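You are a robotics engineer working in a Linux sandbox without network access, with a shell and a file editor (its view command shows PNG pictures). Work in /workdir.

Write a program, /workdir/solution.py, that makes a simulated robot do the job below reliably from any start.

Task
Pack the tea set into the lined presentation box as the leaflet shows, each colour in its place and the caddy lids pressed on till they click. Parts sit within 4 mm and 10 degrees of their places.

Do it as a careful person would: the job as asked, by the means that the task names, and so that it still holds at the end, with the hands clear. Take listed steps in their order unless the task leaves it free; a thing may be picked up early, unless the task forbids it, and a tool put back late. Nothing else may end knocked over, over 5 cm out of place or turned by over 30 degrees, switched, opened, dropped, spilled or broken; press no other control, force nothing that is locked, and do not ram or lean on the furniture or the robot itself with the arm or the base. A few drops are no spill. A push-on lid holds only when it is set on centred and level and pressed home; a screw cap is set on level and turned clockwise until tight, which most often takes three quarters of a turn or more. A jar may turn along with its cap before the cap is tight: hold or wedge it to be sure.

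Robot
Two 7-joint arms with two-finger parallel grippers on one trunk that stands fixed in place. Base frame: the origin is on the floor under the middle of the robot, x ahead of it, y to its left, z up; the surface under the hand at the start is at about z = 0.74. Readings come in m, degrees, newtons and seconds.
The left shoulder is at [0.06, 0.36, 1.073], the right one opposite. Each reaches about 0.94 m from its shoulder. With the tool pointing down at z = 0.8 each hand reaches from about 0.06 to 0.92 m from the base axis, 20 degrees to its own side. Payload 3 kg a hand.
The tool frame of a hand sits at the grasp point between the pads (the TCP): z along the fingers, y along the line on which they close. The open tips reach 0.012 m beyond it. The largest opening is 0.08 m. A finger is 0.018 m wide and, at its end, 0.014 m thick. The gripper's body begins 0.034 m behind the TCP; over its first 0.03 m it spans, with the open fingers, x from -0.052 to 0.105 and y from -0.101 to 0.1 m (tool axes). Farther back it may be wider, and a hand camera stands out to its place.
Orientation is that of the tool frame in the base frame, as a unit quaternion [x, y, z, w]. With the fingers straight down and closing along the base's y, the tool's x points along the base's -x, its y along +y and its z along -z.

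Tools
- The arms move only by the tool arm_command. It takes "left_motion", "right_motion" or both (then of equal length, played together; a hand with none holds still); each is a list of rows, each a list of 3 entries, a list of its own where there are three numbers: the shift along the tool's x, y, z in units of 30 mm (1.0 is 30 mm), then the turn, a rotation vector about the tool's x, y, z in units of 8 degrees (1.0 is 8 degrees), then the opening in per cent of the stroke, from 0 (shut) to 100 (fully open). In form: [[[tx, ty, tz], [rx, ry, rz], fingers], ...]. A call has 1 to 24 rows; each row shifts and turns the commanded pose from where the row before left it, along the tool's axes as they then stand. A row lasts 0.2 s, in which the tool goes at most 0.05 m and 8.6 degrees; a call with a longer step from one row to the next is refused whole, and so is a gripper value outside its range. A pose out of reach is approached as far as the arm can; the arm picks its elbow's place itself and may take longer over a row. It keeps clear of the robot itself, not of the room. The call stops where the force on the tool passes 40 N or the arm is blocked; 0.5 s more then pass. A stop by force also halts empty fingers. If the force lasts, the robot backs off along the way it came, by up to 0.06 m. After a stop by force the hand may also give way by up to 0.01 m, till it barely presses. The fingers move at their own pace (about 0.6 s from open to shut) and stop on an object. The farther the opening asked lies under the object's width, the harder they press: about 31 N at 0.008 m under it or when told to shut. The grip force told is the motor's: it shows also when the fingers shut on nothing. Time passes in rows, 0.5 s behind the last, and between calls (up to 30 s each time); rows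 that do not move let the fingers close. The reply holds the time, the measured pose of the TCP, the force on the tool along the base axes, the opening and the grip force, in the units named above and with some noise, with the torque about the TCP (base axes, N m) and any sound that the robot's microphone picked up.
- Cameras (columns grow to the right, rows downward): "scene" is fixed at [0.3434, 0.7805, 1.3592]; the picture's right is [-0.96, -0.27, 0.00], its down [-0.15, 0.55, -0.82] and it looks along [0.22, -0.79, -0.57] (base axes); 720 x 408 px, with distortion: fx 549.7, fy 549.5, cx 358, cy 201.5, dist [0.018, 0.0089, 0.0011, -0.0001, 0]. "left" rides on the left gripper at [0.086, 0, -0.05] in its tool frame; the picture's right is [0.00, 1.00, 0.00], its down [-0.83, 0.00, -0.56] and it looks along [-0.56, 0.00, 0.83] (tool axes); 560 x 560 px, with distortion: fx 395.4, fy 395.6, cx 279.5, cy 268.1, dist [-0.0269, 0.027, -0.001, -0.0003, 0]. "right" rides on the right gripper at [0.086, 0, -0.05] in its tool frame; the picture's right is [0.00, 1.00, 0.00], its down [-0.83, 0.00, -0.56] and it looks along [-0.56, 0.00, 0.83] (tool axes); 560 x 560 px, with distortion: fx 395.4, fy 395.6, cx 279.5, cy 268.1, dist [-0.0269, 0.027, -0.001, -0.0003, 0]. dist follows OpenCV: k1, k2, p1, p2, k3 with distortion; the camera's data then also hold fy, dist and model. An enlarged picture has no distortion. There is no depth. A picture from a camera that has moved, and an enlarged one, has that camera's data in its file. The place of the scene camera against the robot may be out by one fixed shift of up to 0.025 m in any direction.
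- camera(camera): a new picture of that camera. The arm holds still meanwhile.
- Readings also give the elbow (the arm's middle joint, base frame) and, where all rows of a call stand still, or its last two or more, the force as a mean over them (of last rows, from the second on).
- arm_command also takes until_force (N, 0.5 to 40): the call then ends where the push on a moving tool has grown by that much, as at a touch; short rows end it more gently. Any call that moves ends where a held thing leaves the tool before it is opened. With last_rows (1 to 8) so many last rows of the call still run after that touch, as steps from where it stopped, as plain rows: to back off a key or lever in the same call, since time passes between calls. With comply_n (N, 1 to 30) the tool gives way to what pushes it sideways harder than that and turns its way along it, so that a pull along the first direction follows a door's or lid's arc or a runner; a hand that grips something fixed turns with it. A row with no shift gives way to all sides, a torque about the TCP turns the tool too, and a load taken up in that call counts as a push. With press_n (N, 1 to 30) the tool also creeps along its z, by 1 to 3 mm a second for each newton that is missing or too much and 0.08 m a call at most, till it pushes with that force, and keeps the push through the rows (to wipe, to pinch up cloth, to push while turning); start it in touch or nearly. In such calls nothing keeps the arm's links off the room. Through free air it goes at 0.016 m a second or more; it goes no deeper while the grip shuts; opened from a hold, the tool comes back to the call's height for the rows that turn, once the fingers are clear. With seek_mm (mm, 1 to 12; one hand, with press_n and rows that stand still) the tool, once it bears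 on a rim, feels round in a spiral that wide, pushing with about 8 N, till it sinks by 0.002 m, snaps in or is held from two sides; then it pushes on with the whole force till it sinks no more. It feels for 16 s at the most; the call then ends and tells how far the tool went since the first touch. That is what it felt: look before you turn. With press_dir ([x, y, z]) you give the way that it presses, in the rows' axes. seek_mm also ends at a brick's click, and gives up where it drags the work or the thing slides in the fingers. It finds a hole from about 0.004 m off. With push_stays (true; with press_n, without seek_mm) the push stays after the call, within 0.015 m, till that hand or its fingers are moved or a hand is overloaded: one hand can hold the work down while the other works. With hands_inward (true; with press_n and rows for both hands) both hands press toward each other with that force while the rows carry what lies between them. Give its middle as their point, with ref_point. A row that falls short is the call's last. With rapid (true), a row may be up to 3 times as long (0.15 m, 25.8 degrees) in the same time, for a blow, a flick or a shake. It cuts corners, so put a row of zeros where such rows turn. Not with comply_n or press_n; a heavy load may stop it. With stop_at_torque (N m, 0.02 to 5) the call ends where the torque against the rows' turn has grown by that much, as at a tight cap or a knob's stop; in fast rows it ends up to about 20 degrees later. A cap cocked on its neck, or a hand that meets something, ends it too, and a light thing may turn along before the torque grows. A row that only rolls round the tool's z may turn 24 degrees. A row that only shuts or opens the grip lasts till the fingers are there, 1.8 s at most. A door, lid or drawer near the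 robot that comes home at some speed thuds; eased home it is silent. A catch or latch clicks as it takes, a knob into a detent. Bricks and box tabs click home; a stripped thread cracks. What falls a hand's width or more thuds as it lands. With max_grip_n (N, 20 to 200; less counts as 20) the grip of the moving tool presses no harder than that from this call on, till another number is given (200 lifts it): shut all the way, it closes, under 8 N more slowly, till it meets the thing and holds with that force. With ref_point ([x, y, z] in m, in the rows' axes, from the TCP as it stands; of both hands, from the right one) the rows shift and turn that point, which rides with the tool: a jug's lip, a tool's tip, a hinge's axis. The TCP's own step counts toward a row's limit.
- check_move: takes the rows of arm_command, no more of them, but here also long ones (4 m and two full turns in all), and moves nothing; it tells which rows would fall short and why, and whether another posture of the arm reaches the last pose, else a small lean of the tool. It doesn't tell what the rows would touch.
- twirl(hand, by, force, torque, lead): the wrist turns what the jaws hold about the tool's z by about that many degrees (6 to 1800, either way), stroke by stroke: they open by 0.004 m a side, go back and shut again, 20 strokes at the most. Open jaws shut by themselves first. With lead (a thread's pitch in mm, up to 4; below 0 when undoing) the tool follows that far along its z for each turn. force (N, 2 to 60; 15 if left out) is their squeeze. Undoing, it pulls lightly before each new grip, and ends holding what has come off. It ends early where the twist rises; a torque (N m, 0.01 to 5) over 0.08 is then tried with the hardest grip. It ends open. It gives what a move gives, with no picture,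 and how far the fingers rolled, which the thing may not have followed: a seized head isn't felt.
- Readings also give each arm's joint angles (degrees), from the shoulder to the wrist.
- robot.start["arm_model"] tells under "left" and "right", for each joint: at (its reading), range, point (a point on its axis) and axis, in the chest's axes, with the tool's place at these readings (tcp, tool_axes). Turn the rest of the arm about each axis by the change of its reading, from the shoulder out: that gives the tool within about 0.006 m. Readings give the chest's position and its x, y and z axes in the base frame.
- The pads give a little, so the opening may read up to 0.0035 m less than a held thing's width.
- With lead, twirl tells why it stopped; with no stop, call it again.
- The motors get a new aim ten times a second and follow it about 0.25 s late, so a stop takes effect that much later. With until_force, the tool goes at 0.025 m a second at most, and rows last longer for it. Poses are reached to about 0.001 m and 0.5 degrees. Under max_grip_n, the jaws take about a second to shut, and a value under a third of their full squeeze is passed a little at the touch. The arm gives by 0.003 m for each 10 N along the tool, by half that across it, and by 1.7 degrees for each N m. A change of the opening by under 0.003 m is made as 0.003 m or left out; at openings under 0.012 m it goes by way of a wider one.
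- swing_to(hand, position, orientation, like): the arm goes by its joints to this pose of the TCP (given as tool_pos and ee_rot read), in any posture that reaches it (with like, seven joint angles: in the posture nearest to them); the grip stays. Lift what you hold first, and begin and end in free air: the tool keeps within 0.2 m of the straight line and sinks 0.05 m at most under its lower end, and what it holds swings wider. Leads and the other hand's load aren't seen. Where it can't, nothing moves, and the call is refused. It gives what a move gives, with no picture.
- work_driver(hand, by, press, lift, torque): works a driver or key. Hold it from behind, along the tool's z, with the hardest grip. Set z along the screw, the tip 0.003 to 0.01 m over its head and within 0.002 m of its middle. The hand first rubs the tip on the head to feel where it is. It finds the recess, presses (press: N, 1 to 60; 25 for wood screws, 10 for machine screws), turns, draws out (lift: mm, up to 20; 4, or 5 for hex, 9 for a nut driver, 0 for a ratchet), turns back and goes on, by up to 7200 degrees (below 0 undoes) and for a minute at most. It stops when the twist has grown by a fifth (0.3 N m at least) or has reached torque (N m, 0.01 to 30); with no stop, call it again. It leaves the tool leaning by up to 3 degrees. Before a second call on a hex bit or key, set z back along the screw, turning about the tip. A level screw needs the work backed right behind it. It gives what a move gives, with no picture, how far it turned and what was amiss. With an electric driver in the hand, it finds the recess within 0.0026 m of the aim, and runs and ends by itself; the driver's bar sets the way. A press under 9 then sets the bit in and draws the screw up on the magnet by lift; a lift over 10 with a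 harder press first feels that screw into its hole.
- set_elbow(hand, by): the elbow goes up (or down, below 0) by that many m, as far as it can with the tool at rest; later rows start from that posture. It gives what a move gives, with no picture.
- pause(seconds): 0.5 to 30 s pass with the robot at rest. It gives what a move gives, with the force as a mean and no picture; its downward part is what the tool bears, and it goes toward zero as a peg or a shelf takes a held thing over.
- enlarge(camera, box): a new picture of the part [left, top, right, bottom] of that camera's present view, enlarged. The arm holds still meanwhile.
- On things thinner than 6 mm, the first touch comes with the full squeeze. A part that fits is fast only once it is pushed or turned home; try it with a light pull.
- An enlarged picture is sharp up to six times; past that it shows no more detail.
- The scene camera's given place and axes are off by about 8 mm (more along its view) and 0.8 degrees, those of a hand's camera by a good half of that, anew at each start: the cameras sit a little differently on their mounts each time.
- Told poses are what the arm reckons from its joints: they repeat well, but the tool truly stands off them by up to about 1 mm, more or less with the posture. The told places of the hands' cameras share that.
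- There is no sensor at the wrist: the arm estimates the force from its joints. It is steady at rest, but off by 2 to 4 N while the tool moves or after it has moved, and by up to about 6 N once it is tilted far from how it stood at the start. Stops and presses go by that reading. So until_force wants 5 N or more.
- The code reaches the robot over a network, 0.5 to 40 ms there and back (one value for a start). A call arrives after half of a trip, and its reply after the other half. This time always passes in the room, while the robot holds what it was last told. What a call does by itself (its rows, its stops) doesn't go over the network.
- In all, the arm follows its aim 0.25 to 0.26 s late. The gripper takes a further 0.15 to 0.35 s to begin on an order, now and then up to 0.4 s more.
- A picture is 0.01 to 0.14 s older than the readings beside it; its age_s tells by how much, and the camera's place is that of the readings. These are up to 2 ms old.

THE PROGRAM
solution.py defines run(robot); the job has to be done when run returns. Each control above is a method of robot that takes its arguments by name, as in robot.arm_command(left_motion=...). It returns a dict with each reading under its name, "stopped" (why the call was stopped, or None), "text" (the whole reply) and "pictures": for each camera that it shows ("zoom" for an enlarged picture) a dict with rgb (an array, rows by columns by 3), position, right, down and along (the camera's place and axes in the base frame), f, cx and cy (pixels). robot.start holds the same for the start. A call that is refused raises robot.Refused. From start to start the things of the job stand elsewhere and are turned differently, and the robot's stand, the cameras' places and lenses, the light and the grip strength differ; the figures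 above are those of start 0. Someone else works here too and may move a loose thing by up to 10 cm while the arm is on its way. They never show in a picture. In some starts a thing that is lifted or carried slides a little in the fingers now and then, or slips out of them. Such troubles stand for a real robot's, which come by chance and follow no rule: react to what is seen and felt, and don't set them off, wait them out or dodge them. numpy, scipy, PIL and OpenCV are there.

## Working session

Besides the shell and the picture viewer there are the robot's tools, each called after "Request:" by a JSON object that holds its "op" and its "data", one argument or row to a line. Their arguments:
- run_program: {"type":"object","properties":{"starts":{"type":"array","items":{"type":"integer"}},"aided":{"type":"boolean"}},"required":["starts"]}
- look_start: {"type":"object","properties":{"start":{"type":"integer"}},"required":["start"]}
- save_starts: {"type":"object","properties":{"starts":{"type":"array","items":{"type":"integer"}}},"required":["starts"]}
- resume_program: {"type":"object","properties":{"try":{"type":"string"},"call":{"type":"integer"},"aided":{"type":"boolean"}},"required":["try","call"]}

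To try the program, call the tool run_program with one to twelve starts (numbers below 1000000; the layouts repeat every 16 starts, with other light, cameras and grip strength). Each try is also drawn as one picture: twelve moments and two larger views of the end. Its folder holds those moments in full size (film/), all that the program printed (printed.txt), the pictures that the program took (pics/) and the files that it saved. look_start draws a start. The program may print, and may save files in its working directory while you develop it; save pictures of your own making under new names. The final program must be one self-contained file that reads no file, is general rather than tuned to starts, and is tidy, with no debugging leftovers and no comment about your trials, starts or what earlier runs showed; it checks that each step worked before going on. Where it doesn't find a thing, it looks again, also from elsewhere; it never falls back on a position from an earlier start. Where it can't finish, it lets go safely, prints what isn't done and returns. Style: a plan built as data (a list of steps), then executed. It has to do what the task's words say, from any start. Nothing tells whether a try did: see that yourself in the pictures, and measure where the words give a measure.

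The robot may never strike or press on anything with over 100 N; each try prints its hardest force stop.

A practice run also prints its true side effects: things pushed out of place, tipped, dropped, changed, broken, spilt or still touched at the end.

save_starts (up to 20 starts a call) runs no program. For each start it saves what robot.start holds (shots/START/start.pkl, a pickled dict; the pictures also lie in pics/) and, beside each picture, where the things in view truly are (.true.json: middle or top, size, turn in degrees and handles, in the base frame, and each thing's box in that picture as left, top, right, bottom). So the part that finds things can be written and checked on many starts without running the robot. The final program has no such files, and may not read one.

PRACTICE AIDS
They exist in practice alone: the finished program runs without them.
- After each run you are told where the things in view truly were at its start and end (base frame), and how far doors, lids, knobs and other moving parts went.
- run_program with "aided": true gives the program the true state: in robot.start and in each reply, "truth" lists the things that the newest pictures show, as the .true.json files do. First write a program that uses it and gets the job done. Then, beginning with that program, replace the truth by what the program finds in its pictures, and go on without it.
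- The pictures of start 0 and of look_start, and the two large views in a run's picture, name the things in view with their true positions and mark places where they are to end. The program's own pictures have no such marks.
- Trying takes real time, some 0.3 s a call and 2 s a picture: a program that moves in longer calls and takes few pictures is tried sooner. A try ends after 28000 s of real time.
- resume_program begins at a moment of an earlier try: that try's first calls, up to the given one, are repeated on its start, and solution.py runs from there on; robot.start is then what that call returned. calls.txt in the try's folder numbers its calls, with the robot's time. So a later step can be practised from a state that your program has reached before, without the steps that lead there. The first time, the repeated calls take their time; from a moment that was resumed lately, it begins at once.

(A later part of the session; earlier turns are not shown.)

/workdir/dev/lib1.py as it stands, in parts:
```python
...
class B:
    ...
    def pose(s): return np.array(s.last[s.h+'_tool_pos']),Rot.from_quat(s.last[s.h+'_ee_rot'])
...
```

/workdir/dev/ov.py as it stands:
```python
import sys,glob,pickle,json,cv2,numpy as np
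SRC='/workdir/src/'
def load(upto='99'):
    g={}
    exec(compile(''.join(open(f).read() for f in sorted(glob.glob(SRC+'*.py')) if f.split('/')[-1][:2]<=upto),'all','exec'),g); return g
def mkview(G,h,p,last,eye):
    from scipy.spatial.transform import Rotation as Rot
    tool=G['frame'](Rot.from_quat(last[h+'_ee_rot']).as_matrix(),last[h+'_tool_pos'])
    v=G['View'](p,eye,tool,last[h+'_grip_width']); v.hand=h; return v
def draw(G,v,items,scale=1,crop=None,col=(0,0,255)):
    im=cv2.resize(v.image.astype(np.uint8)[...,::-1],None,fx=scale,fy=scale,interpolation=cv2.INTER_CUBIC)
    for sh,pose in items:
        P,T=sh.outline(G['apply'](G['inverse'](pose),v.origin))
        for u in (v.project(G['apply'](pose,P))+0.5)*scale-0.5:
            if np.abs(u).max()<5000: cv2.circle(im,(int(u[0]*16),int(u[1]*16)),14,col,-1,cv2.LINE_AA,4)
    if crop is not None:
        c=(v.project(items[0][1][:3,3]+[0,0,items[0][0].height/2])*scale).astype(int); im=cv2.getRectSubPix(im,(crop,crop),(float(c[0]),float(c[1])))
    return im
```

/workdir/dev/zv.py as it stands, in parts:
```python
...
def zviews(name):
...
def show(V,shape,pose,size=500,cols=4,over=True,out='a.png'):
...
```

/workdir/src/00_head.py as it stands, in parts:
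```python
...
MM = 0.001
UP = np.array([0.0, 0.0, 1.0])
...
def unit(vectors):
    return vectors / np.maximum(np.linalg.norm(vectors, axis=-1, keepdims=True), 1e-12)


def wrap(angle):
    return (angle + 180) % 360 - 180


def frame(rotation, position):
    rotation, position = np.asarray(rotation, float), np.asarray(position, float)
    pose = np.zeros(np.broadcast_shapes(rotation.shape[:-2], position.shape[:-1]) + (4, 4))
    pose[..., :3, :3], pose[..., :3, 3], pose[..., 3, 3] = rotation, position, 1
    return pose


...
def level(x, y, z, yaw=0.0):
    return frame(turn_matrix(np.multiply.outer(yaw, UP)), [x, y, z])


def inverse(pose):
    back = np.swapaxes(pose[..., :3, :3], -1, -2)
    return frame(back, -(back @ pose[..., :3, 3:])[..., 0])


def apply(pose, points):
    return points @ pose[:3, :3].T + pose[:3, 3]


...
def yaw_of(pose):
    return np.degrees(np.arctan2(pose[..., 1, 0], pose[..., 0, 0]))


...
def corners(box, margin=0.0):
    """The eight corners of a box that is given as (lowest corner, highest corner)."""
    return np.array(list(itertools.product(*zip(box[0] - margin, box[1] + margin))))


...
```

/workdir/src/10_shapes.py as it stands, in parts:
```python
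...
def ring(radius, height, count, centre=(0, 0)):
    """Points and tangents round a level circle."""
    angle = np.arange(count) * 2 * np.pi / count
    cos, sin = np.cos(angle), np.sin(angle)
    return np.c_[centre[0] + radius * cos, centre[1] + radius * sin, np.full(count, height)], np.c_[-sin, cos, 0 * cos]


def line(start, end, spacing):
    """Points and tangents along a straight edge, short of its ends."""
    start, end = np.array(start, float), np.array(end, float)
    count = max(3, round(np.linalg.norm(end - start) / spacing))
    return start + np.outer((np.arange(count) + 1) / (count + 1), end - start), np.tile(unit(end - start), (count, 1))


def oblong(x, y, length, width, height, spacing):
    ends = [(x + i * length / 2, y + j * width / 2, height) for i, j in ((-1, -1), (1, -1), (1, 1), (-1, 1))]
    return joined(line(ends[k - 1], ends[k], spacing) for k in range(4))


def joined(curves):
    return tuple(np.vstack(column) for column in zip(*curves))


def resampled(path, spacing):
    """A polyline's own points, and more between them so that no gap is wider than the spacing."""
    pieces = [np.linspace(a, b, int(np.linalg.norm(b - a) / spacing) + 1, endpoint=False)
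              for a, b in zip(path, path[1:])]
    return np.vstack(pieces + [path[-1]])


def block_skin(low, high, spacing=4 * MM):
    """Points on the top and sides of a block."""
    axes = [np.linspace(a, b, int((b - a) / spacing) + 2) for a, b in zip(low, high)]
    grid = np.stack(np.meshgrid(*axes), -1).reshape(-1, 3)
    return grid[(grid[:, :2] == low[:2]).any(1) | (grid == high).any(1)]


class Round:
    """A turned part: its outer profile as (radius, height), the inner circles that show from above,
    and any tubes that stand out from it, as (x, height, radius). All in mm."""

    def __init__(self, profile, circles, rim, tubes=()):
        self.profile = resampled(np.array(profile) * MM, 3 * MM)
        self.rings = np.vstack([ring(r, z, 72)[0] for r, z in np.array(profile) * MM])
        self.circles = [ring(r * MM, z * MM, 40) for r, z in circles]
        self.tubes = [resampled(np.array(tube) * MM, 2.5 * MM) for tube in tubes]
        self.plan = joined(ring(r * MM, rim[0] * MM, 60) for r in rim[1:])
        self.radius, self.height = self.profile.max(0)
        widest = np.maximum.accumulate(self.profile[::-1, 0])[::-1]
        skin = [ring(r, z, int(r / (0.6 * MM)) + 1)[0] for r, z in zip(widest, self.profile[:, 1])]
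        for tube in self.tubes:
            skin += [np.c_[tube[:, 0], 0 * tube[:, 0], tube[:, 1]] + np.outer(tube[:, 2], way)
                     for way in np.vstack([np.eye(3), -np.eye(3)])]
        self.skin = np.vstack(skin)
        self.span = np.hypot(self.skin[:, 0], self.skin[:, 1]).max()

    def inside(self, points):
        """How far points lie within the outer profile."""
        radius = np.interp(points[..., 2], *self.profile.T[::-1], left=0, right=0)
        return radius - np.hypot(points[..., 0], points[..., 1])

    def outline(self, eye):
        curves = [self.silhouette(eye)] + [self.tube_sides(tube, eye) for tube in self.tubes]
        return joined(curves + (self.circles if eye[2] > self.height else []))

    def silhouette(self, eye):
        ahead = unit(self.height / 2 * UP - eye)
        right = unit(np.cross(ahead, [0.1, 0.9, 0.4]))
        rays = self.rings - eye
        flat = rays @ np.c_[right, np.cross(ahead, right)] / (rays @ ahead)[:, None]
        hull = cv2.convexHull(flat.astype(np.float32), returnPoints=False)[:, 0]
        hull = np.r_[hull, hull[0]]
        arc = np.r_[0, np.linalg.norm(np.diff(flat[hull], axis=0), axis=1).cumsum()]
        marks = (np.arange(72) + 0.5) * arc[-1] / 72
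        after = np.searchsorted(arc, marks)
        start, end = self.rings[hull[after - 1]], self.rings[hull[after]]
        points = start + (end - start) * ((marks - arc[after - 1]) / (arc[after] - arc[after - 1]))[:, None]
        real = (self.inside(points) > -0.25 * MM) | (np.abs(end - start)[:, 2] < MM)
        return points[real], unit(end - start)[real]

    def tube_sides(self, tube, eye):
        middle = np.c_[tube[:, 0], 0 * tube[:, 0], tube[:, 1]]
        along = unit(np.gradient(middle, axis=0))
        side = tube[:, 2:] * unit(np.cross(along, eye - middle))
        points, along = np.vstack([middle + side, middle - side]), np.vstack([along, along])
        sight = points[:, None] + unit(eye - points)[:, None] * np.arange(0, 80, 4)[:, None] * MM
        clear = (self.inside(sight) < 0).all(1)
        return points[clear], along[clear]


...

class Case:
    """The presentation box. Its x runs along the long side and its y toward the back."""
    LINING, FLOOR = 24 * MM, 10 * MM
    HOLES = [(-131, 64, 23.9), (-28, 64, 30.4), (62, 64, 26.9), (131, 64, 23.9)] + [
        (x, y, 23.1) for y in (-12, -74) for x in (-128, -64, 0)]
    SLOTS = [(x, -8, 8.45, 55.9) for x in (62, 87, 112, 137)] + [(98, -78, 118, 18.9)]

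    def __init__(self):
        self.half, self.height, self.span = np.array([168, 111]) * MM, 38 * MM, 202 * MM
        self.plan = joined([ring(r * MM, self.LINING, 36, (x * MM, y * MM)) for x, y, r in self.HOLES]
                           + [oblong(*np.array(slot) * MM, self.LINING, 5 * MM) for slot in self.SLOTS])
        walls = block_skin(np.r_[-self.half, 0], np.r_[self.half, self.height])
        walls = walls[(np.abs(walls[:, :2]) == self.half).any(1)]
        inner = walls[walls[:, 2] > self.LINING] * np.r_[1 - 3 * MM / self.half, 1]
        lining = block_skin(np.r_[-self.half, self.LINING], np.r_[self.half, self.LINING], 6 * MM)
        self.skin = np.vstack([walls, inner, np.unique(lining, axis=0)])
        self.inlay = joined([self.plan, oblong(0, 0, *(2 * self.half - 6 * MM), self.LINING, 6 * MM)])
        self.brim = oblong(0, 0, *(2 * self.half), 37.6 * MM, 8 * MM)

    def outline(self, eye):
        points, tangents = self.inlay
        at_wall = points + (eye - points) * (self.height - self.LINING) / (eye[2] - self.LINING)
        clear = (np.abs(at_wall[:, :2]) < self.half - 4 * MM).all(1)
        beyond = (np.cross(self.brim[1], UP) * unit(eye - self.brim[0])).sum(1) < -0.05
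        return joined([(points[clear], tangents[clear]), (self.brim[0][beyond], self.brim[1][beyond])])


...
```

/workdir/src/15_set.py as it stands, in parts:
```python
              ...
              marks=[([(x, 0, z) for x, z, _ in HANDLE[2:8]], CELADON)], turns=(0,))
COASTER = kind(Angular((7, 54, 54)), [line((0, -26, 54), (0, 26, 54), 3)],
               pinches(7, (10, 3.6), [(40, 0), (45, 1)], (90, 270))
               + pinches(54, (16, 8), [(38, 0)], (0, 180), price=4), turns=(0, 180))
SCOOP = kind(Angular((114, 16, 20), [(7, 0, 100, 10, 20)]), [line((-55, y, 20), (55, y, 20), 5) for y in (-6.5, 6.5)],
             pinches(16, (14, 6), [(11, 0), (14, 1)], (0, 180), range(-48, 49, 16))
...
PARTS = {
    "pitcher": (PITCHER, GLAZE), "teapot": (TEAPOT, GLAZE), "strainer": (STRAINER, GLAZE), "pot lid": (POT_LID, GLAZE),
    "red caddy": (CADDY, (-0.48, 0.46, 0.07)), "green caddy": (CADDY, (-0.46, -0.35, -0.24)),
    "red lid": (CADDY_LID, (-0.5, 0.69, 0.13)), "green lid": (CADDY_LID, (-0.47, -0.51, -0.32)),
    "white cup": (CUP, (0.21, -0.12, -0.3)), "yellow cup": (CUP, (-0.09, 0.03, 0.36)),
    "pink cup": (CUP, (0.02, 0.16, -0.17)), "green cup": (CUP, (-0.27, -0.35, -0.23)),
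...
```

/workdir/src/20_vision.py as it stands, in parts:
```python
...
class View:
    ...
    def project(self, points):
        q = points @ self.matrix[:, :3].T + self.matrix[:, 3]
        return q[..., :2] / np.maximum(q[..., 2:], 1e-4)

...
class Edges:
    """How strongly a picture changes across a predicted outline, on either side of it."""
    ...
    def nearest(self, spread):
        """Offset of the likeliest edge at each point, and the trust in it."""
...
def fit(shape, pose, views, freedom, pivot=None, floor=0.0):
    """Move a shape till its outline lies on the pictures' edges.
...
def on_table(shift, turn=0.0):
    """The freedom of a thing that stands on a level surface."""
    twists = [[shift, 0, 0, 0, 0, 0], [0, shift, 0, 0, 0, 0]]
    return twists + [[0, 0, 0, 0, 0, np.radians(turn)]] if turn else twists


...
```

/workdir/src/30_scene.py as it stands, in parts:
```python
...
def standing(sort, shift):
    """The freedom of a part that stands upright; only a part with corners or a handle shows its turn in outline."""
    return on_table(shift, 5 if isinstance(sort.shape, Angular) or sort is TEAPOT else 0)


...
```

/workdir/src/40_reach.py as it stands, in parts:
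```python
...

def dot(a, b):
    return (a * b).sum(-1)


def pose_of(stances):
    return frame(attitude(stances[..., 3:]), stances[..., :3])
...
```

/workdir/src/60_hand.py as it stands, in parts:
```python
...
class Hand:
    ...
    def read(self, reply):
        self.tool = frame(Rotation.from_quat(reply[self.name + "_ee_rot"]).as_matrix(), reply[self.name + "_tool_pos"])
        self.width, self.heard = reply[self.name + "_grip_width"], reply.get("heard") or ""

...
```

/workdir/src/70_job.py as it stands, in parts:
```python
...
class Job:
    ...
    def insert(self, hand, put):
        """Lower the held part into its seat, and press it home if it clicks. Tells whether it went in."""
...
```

View /workdir/dev/a.png

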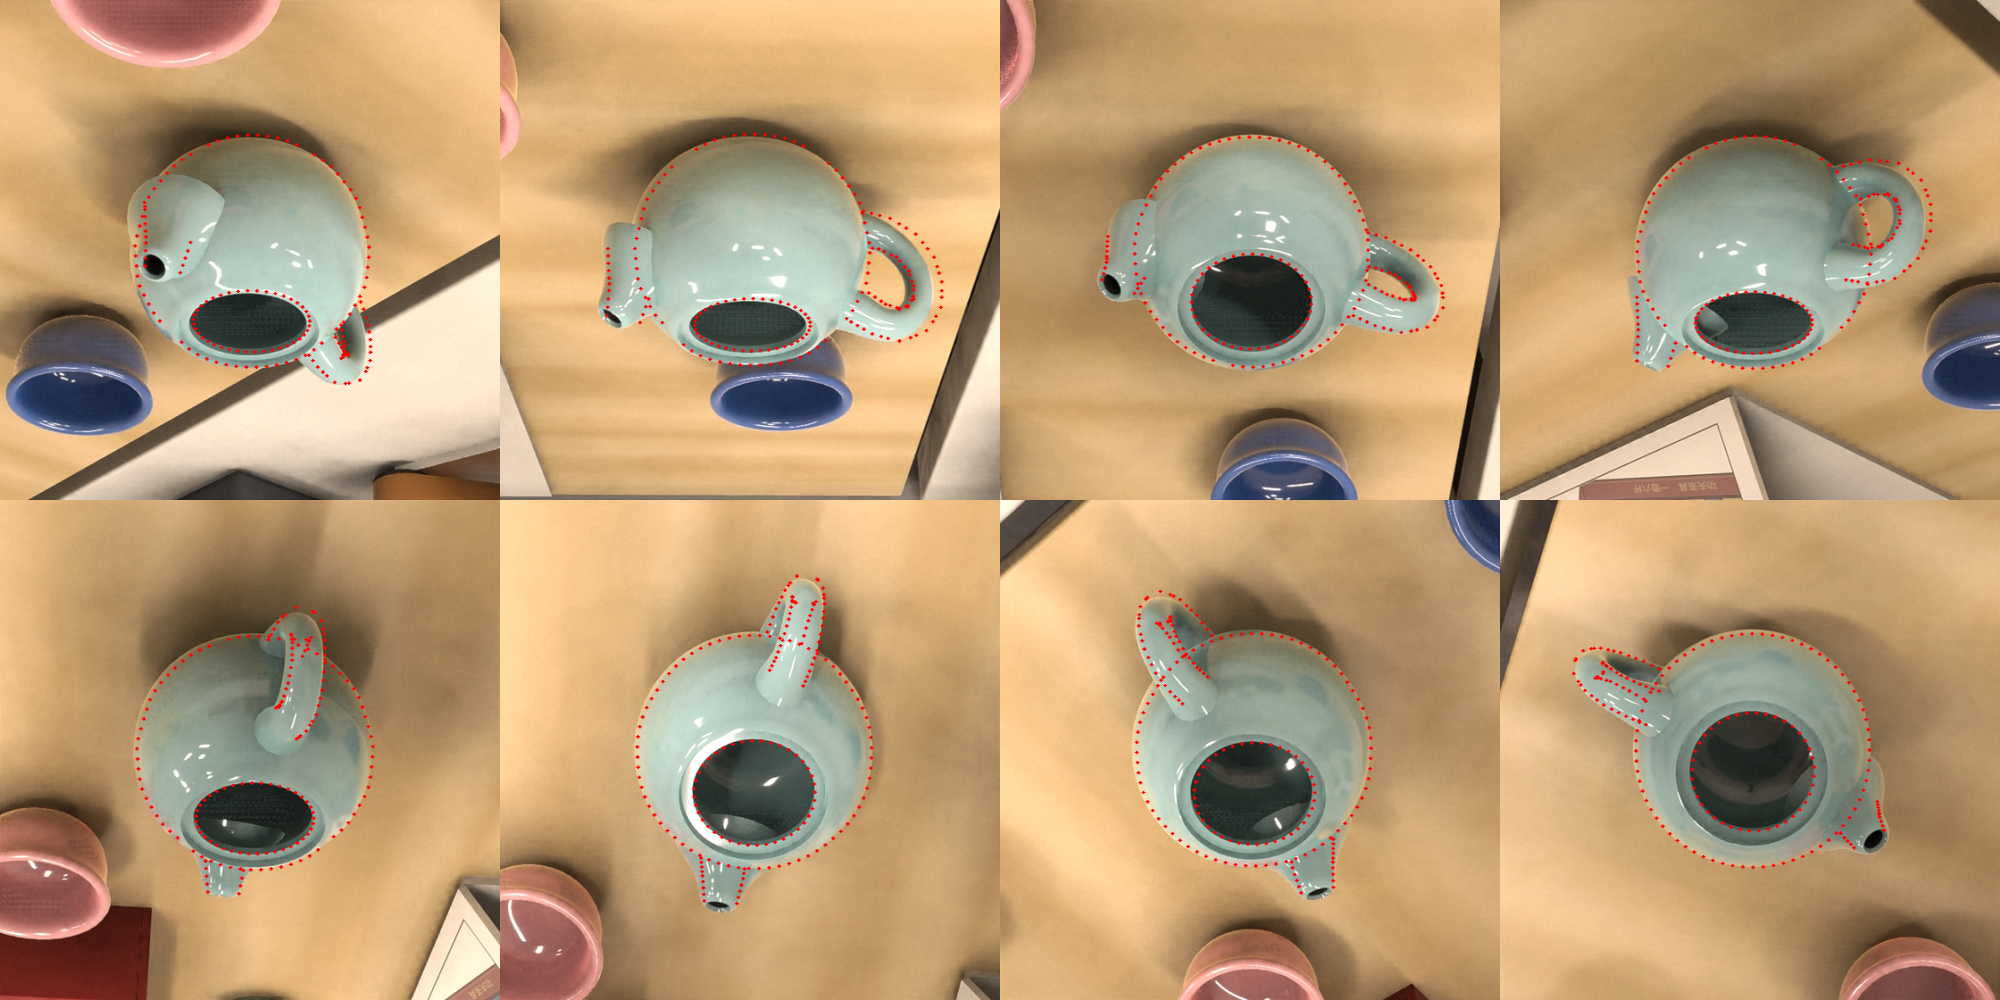

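```bash
cd /workdir/dev; export OMP_NUM_THREADS=1 OPENBLAS_NUM_THREADS=1; cat > q.py <<'E'
from zv import *
ims=[]
for name,idx in (('strainer',(0,1,2,5)),('pot lid',(1,2,3,7)),('coaster 1',(0,1,3,5))):
    V=zviews(name); k=PARTS[name][0]; m=fit(k.shape,V[0].start,[v.plain for v in V],standing(k,4*MM)); print(name,m.score,m.pose[:3,3],yaw_of(m.pose))
    show([V[i] for i in idx],k.shape,m.pose); ims.append(cv2.imread('a.png'))
cv2.imwrite('a.png',np.vstack(ims))
E
python3 q.py
```

```text
strainer 0.9135127358386925 [ 0.3593207  -0.02961659  0.74      ] 0.0
pot lid 0.8746366564387833 [0.61276647 0.22650186 0.74      ] -100.0
coaster 1 0.7127888205415883 [0.4659377  0.11796223 0.74      ] 140.40756974826238
```

View /workdir/dev/a.png

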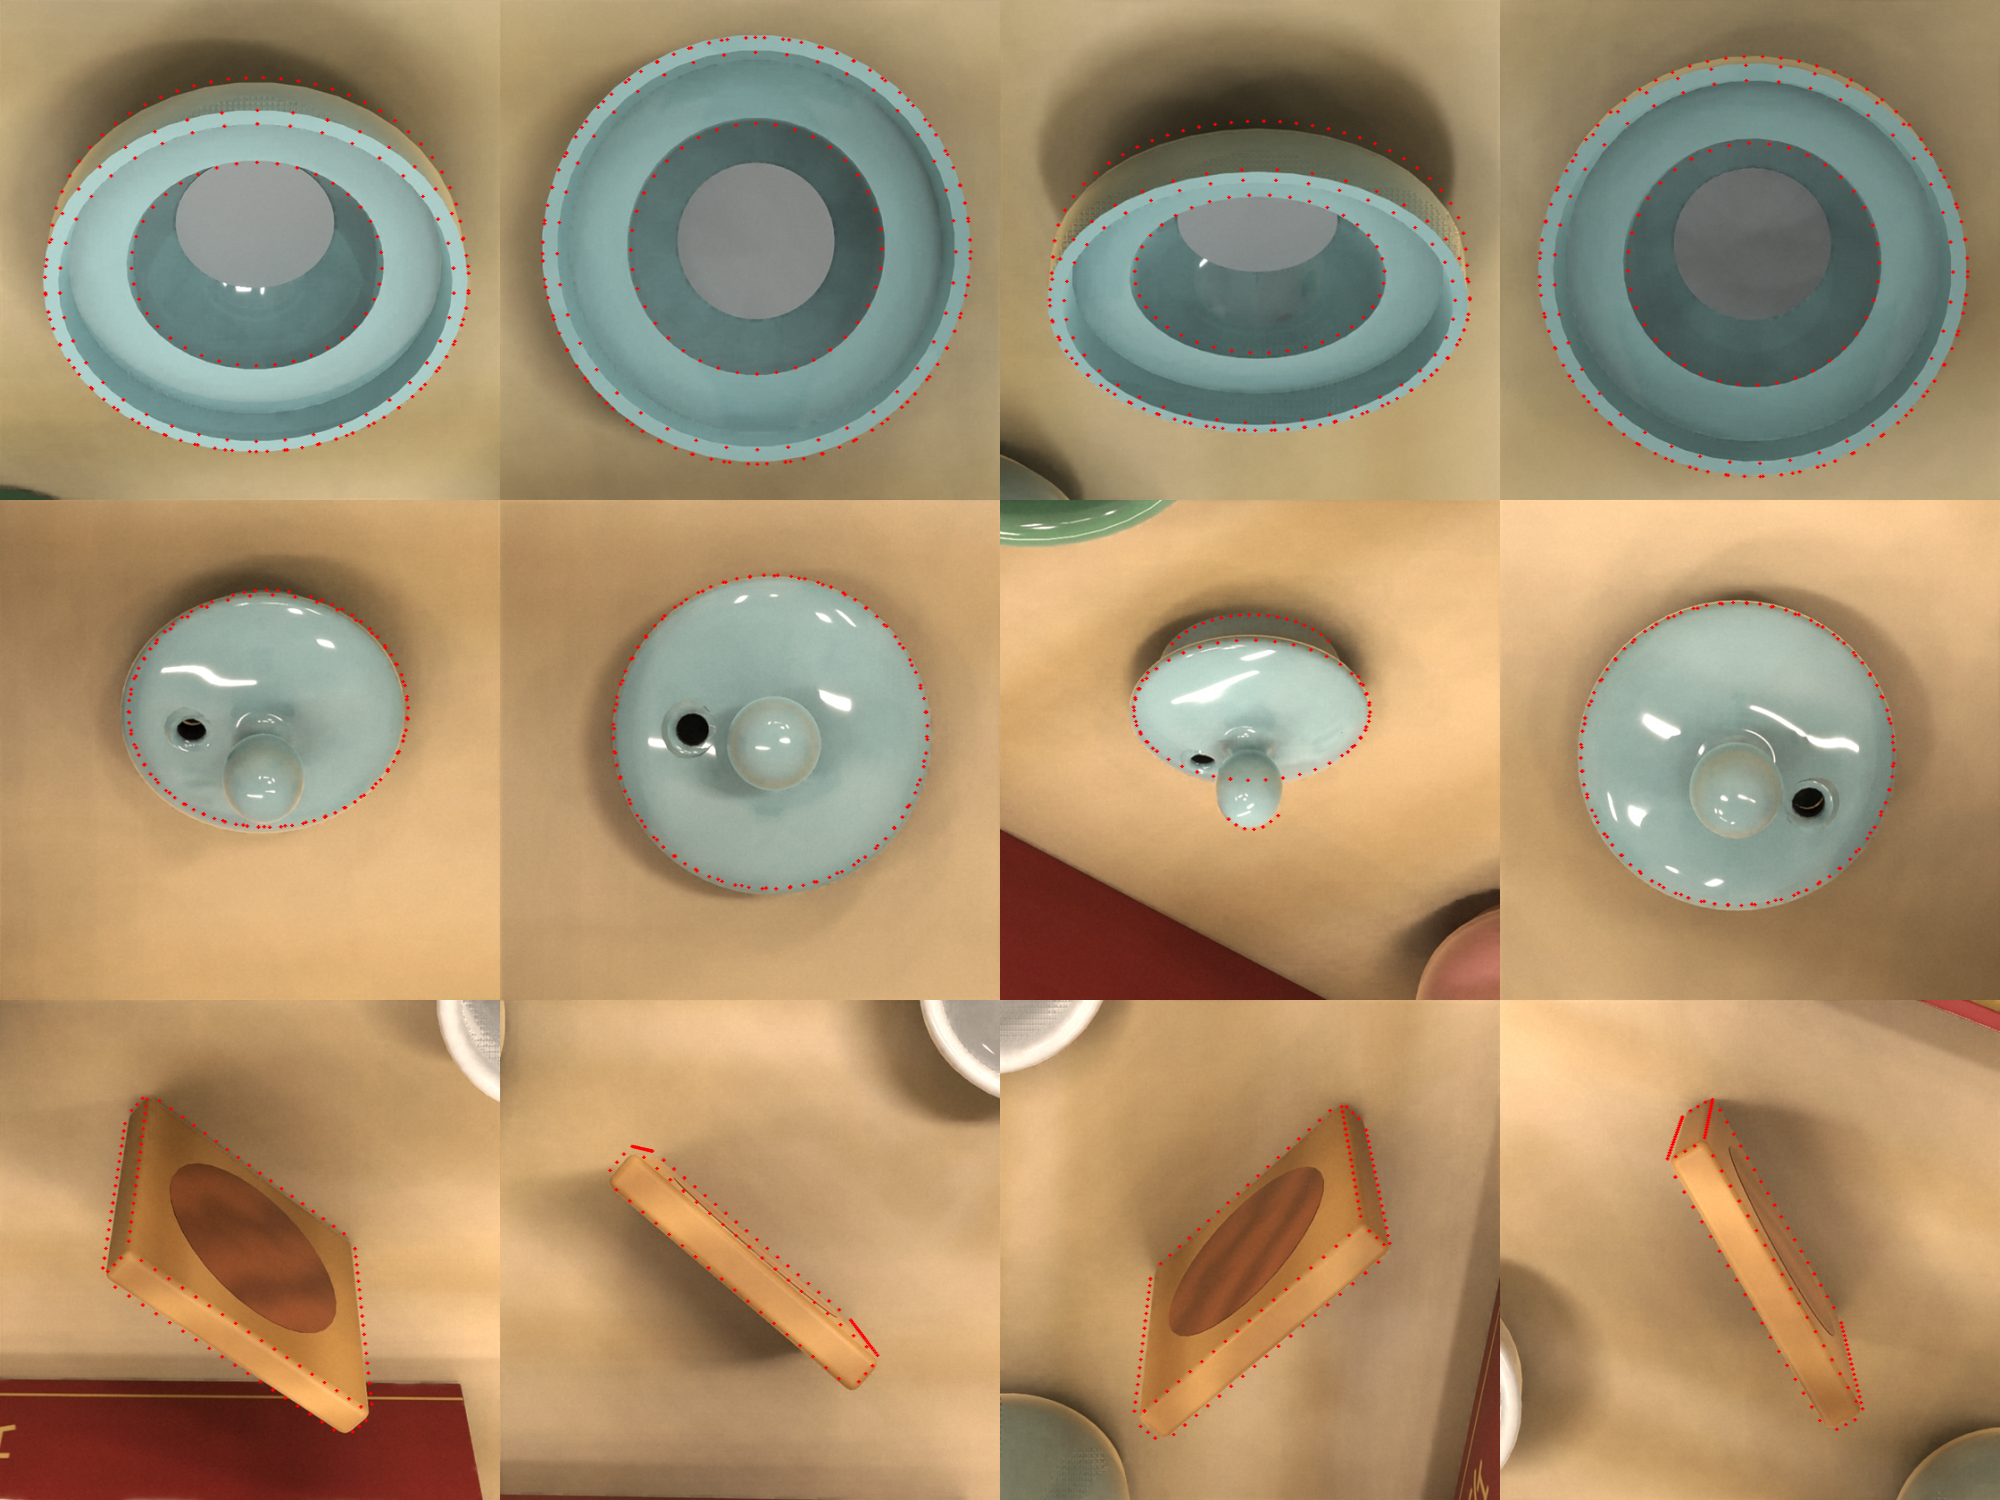

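```bash
cd /workdir/dev; export OMP_NUM_THREADS=1 OPENBLAS_NUM_THREADS=1; cat > q.py <<'E'
from zv import *
ims=[]
for name,idx in (('scoop',(0,1,2,4)),('red lid',(0,1,2,4)),('white cup',(0,1,2,3))):
    V=zviews(name); k=PARTS[name][0]; m=fit(k.shape,V[0].start,[v.plain for v in V],standing(k,4*MM)); print(name,m.score,m.pose[:3,3],yaw_of(m.pose))
    show([V[i] for i in idx],k.shape,m.pose); ims.append(cv2.imread('a.png'))
cv2.imwrite('a.png',np.vstack(ims))
E
python3 q.py
```

```text
scoop 0.8418412492908264 [ 0.54006716 -0.25544696  0.74      ] -70.18941163193254
red lid 0.8892775459900175 [ 0.42979784 -0.27985794  0.74      ] 0.0
white cup 0.778684409980722 [0.41315316 0.17363663 0.74      ] 0.0
```

View /workdir/dev/a.png

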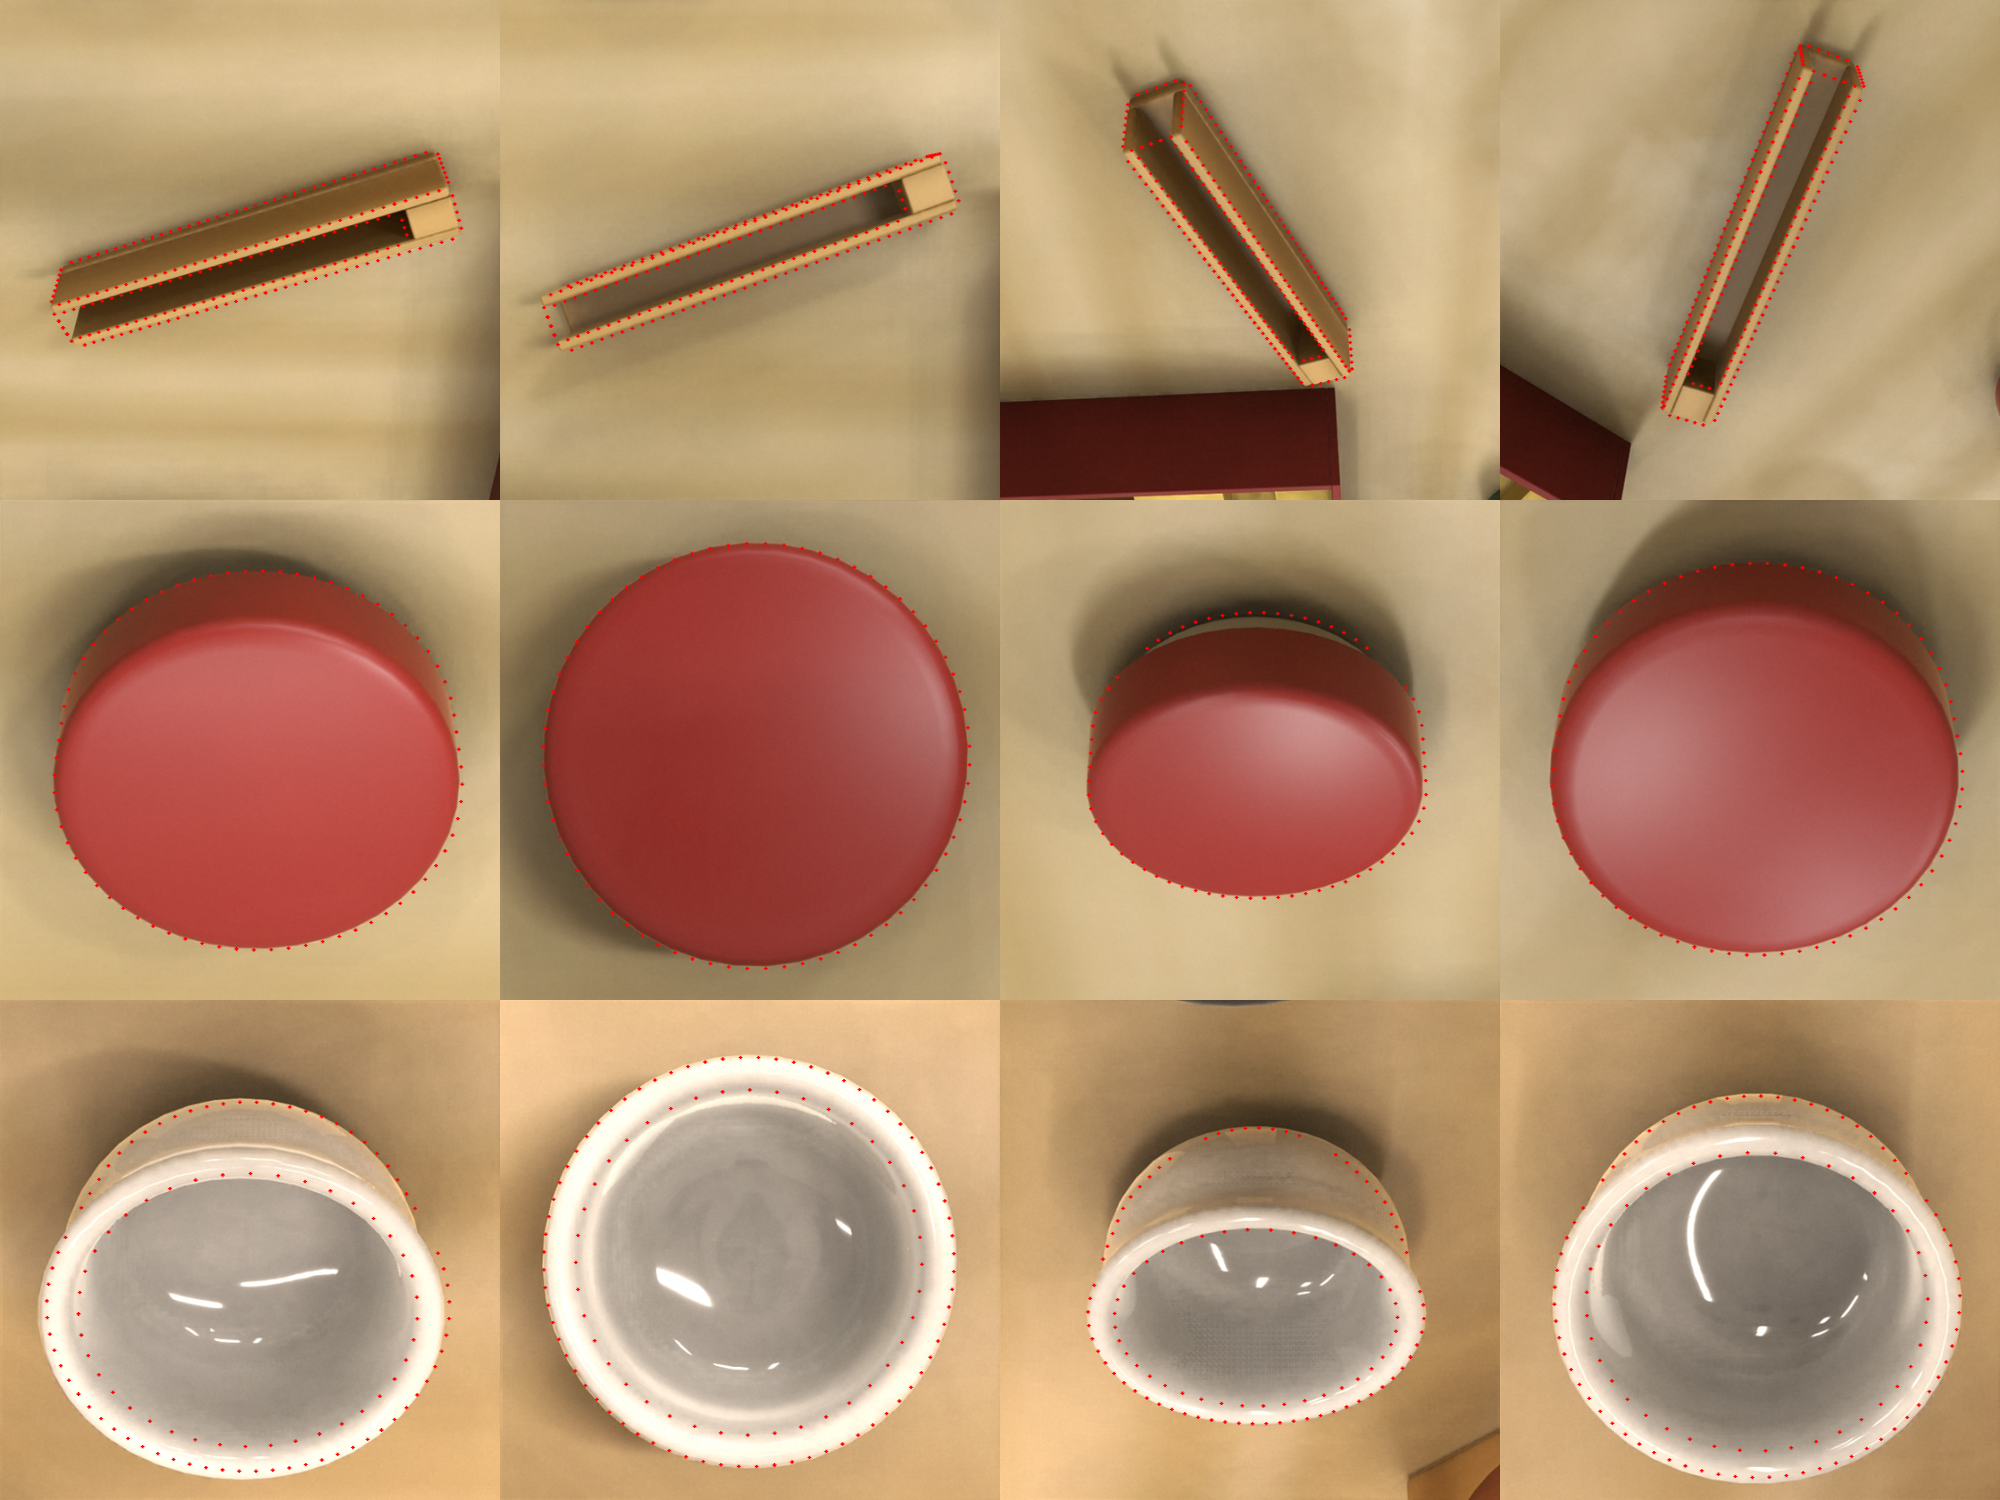

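```bash
cd /workdir; python3 - <<'E'
import re
s=open('src/10_shapes.py').read()
a=s.index('class Round:'); b=s.index('class Case:')
new='''class Round:
    """A turned part: its outer profile as (radius, height), the circles that show from above as (radius, height[, x]),
    any tubes that stand out from it as (x, height, radius), and how far a pouring lip juts out along x. All in mm."""

    def __init__(self, profile, circles, rim, tubes=(), lip=0.0):
        self.profile = resampled(np.array(profile) * MM, 3 * MM)
        self.height, self.lip = self.profile[:, 1].max(), lip * MM
        self.rings = np.vstack([self.flared(ring(r, z, 72)[0]) for r, z in np.array(profile) * MM])
        self.circles = [loop(self.flared(ring(r * MM, z * MM, int(14 + 1.4 * r), (sum(x) * MM, 0))[0]))
                        for r, z, *x in circles]
        self.tubes = [np.insert(resampled(np.array(tube) * MM, 2.5 * MM), 1, 0, axis=1) for tube in tubes]
        self.plan = joined(ring(r * MM, rim[0] * MM, 60) for r in rim[1:])
        widest = np.maximum.accumulate(self.profile[::-1, 0])[::-1]
        skin = [self.flared(ring(r, z, int(r / (0.6 * MM)) + 1)[0]) for r, z in zip(widest, self.profile[:, 1])]
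        skin += [tube[:, :3] + tube[:, 3:] * way for tube in self.tubes for way in np.vstack([np.eye(3), -np.eye(3)])]
        self.skin = np.vstack(skin)
        self.span = np.hypot(self.skin[:, 0], self.skin[:, 1]).max()

    def flared(self, points):
        bulge = np.exp(-(np.arctan2(points[:, 1], points[:, 0]) / 0.23) ** 2) * (points[:, 2] > self.height - 3 * MM)
        return points + self.lip * bulge[:, None] * unit(points * [1, 1, 0])

    def inside(self, points):
        """How far points lie within the outer profile."""
        radius = np.interp(points[..., 2], *self.profile.T[::-1], left=0, right=0)
        return radius - np.hypot(points[..., 0], points[..., 1])

    def outline(self, eye):
        curves = [self.silhouette(eye)] + [self.tube_sides(tube, eye) for tube in self.tubes]
        points, tangents = joined(curves + (self.circles if eye[2] > self.height else []))
        for tube in self.tubes:
            rays, balls = unit(eye - points)[:, None], tube[:, :3] - points[:, None]
            behind = (np.linalg.norm(np.cross(balls, rays), axis=2) < 0.85 * tube[:, 3]) & (dot(balls, rays) > 0)
            points, tangents = points[~behind.any(1)], tangents[~behind.any(1)]
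        return points, tangents

    def silhouette(self, eye):
        ahead = unit(self.height / 2 * UP - eye)
        right = unit(np.cross(ahead, [0.1, 0.9, 0.4]))
        rays = self.rings - eye
        flat = rays @ np.c_[right, np.cross(ahead, right)] / (rays @ ahead)[:, None]
        hull = cv2.convexHull(flat.astype(np.float32), returnPoints=False)[:, 0]
        hull = np.r_[hull, hull[0]]
        arc = np.r_[0, np.linalg.norm(np.diff(flat[hull], axis=0), axis=1).cumsum()]
        marks = (np.arange(72) + 0.5) * arc[-1] / 72
        after = np.searchsorted(arc, marks)
        start, end = self.rings[hull[after - 1]], self.rings[hull[after]]
        points = start + (end - start) * ((marks - arc[after - 1]) / (arc[after] - arc[after - 1]))[:, None]
        real = (np.abs(self.inside(points)) < 0.25 * MM) | (np.linalg.norm(end - start, axis=1) < 4 * MM)
        return points[real], unit(end - start)[real]

    def tube_sides(self, tube, eye):
        along = unit(np.gradient(tube[:, :3], axis=0))
        side = tube[:, 3:] * unit(np.cross(along, eye - tube[:, :3]))
        points, along = np.vstack([tube[:, :3] + side, tube[:, :3] - side]), np.vstack([along, along])
        sight = points[:, None] + unit(eye - points)[:, None] * np.arange(0, 80, 4)[:, None] * MM
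        clear = (self.inside(sight) < 0).all(1)
        return points[clear], along[clear]


class Angular:
    """A block (length, width, height) with rounded edges. It may have a channel (length, width) in its top that is
    open toward x, or a disc of some radius inlaid in each of its faces across x. All in mm."""

    def __init__(self, size, rounding=0.0, channel=(0, 0), disc=0):
        half, self.rounding = np.array(size) * [0.5, 0.5, 1] * MM, rounding * MM
        low, high = half * [-1, -1, 0], half
        self.height, self.span, self.skin = high[2], np.hypot(*high[:2]), block_skin(low, high)
        self.edges, self.inlays = [], []
        core, (length, width) = corners((low, high), -self.rounding), np.array(channel) * MM
        for a, b in itertools.combinations(core, 2):
            if (a != b).sum() == 1 and not (length and (np.minimum(a, b) == core[-1])[::2].all()):
                faces = np.diag(np.where(a == core[-1], 1.0, -1.0))[a == b]
                self.edges.append((faces, *line(a, b, min(3 * MM, np.linalg.norm(b - a) / 6))))
        if length:
            ends = [(high[0] - x * length, y * width / 2, high[2]) for x, y in ((0, 1), (1, 1), (1, -1), (0, -1))]
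            self.inlays += [(UP, *line(a, b, min(3 * MM, np.abs(np.subtract(a, b)).max() / 6)))
                            for a, b in zip(ends, ends[1:])]
        self.plan = joined([oblong(0, 0, *np.array(size) * MM, 3 * MM)] + [inlay[1:] for inlay in self.inlays])
        for side in (-1, 1) if disc else ():
            points = ring(disc * MM, side * high[0], 40)[0][:, ::-1] + high[2] / 2 * UP
            self.inlays.append((np.array([side, 0, 0]), *loop(points)))

    def outline(self, eye):
        curves = [(points, along) for face, points, along in self.inlays if face @ unit(eye - points[0]) > 0.15]
        for faces, points, along in self.edges:
            ray, out = unit(eye - points[0]), faces.sum(0)
            if (faces @ ray).max() > 0.03:
                side = unit(np.cross(along[0], ray))
                side = unit(out) if (faces @ ray).min() > 0.03 else side * np.sign(side @ out)
                curves.append((points + self.rounding * side, along))
        return joined(curves)


'''
s=s[:a]+new+s[b:]
s=s.replace('''def line(start''','''def loop(points):
    """Points and tangents round a closed curve."""
    return points, unit(np.roll(points, -1, 0) - np.roll(points, 1, 0))


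def line(start''')
open('src/10_shapes.py','w').write(s)
s=open('src/40_reach.py').read()
d='''def dot(a, b):
    return (a * b).sum(-1)


'''
open('src/40_reach.py','w').write(s.replace(d,''))
s=open('src/00_head.py').read()
open('src/00_head.py','w').write(s.replace('def wrap(angle):',d+'def wrap(angle):'))
s=open('src/15_set.py').read()
s=s.replace('Angular((114, 16, 20), [(7, 0, 100, 10, 20)])','Angular((114, 16, 20), 0.5, channel=(101, 10))').replace('Angular((7, 54, 54))','Angular((7, 54, 54), 1.5, disc=19)')
open('src/15_set.py','w').write(s)
E
cat > dev/opt.py <<'E'
"""fit shape dimensions to the zoomed views"""
from zv import *
from scipy.optimize import least_squares
def optimise(name,make,p0,sig,yaw=None,spreads=(7,5,3,2,2),V=None):
    V=V or zviews(name); k=PARTS[name][0]; p0=np.array(p0,float); sig=np.broadcast_to(np.array(sig,float),p0.shape); n=len(p0)
    start=V[0].start if yaw is None else level(*V[0].start[:3,3],yaw)
    pose0=fit(make(p0),start,[v.plain for v in V],on_table(3*MM,3*(k.turns is not None))).pose
    x=np.zeros(n+3+2*len(V))
    def state(x): return make(p0+sig*x[:n]), pose0@level(x[n]*2e-3,x[n+1]*2e-3,0,x[n+2]*3)
    def curves(x,cache={}):
        sh,pose=state(x); out=[]
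        for i,v in enumerate(V):
            d=x[n+3+2*i:n+5+2*i]*.25e-3; ps=frame(np.eye(3),v.pose[:3,:2]@d)@pose
            P,T=sh.outline(apply(inverse(ps),v.origin)); out.append((apply(ps,P),T@ps[:3,:3].T))
        return out
    for spread in spreads:
        tg=[]
        for v,(P,T) in zip(V,curves(x)):
            mm=v.lens[0,0]/np.linalg.norm(v.origin-pose0[:3,3])*1e-3
            e=Edges(v,P,T,3*spread*mm/7+3); off,tr=e.nearest(spread*mm/7); tg.append((e.points,e.pixels+off[:,None]*e.across,e.across,tr,mm))
        def res(x):
            r=[]
            for v,(P,T),(P0,q,nn,tr,mm) in zip(V,curves(x),tg):
                u=v.project(P); a=unit(v.project(P+1e-4*T)-u)[:,::-1]*[1,-1]
                cost=np.linalg.norm(P0[:,None]-P,axis=2)*1e3+3*(1-np.abs(nn@a.T)); j=cost.argmin(1)
                r.append(np.sqrt(tr)*dot(q-u[j],a[j])/mm/.2*(cost.min(1)<5))
            return np.hstack(r)
        r0=res(x); J=np.array([(res(x+.1*e)-r0)/.1 for e in np.eye(len(x))]).T; J[np.abs(J)>40]=0
        st=np.zeros(len(x))
        for _ in range(6):
            w=1/(1+((r0+J@st)/(spread/2))**2); st=-np.linalg.solve(J.T@(J*w[:,None])+3*np.eye(len(x)),J.T@(w*r0)+3*x)
        x=x+st
    sh,pose=state(x); p=p0+sig*x[:n]
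    print(name,'median |r| mm %.3f'%(np.median(np.abs(res(x)))*.2),pose[:2,3].round(4),round(yaw_of(pose),1),'plain score %.2f'%fit(sh,pose,[v.plain for v in V],on_table(MM)).score,'view offs',np.abs(x[n+3:]*.25).max().round(2)); print(p.round(1).tolist())
    return p,sh,pose,V
E
cat > dev/q.py <<'E'
from opt import *
Z=[0,3,8,15,22,30,38,44]
def make(p): return Round([*zip(p[:8],Z),(p[8],p[9]-.6),(p[8]-.01,p[9])],[(p[10],p[9]),(p[8],p[9]-.3)],rim=(48,25,22),lip=p[11])
p,sh,pose,V=optimise('pitcher',make,[21,24.3,25.9,26.2,25.8,25,24.3,24.4,25.3,48,22.5,3.6],[1,1,.7,.7,.7,.7,.7,.7,.7,.5,.7,1],yaw=48)
show(V,sh,pose,size=600,cols=3)
E
cd dev; export OMP_NUM_THREADS=1 OPENBLAS_NUM_THREADS=1; python3 q.py
```

```text
pitcher median |r| mm 0.064 [0.4201 0.0444] 47.9 plain score 0.79 view offs 0.71
[21.0, 24.6, 25.7, 26.3, 25.8, 25.0, 24.3, 24.4, 25.1, 47.5, 22.1, 3.3]
```

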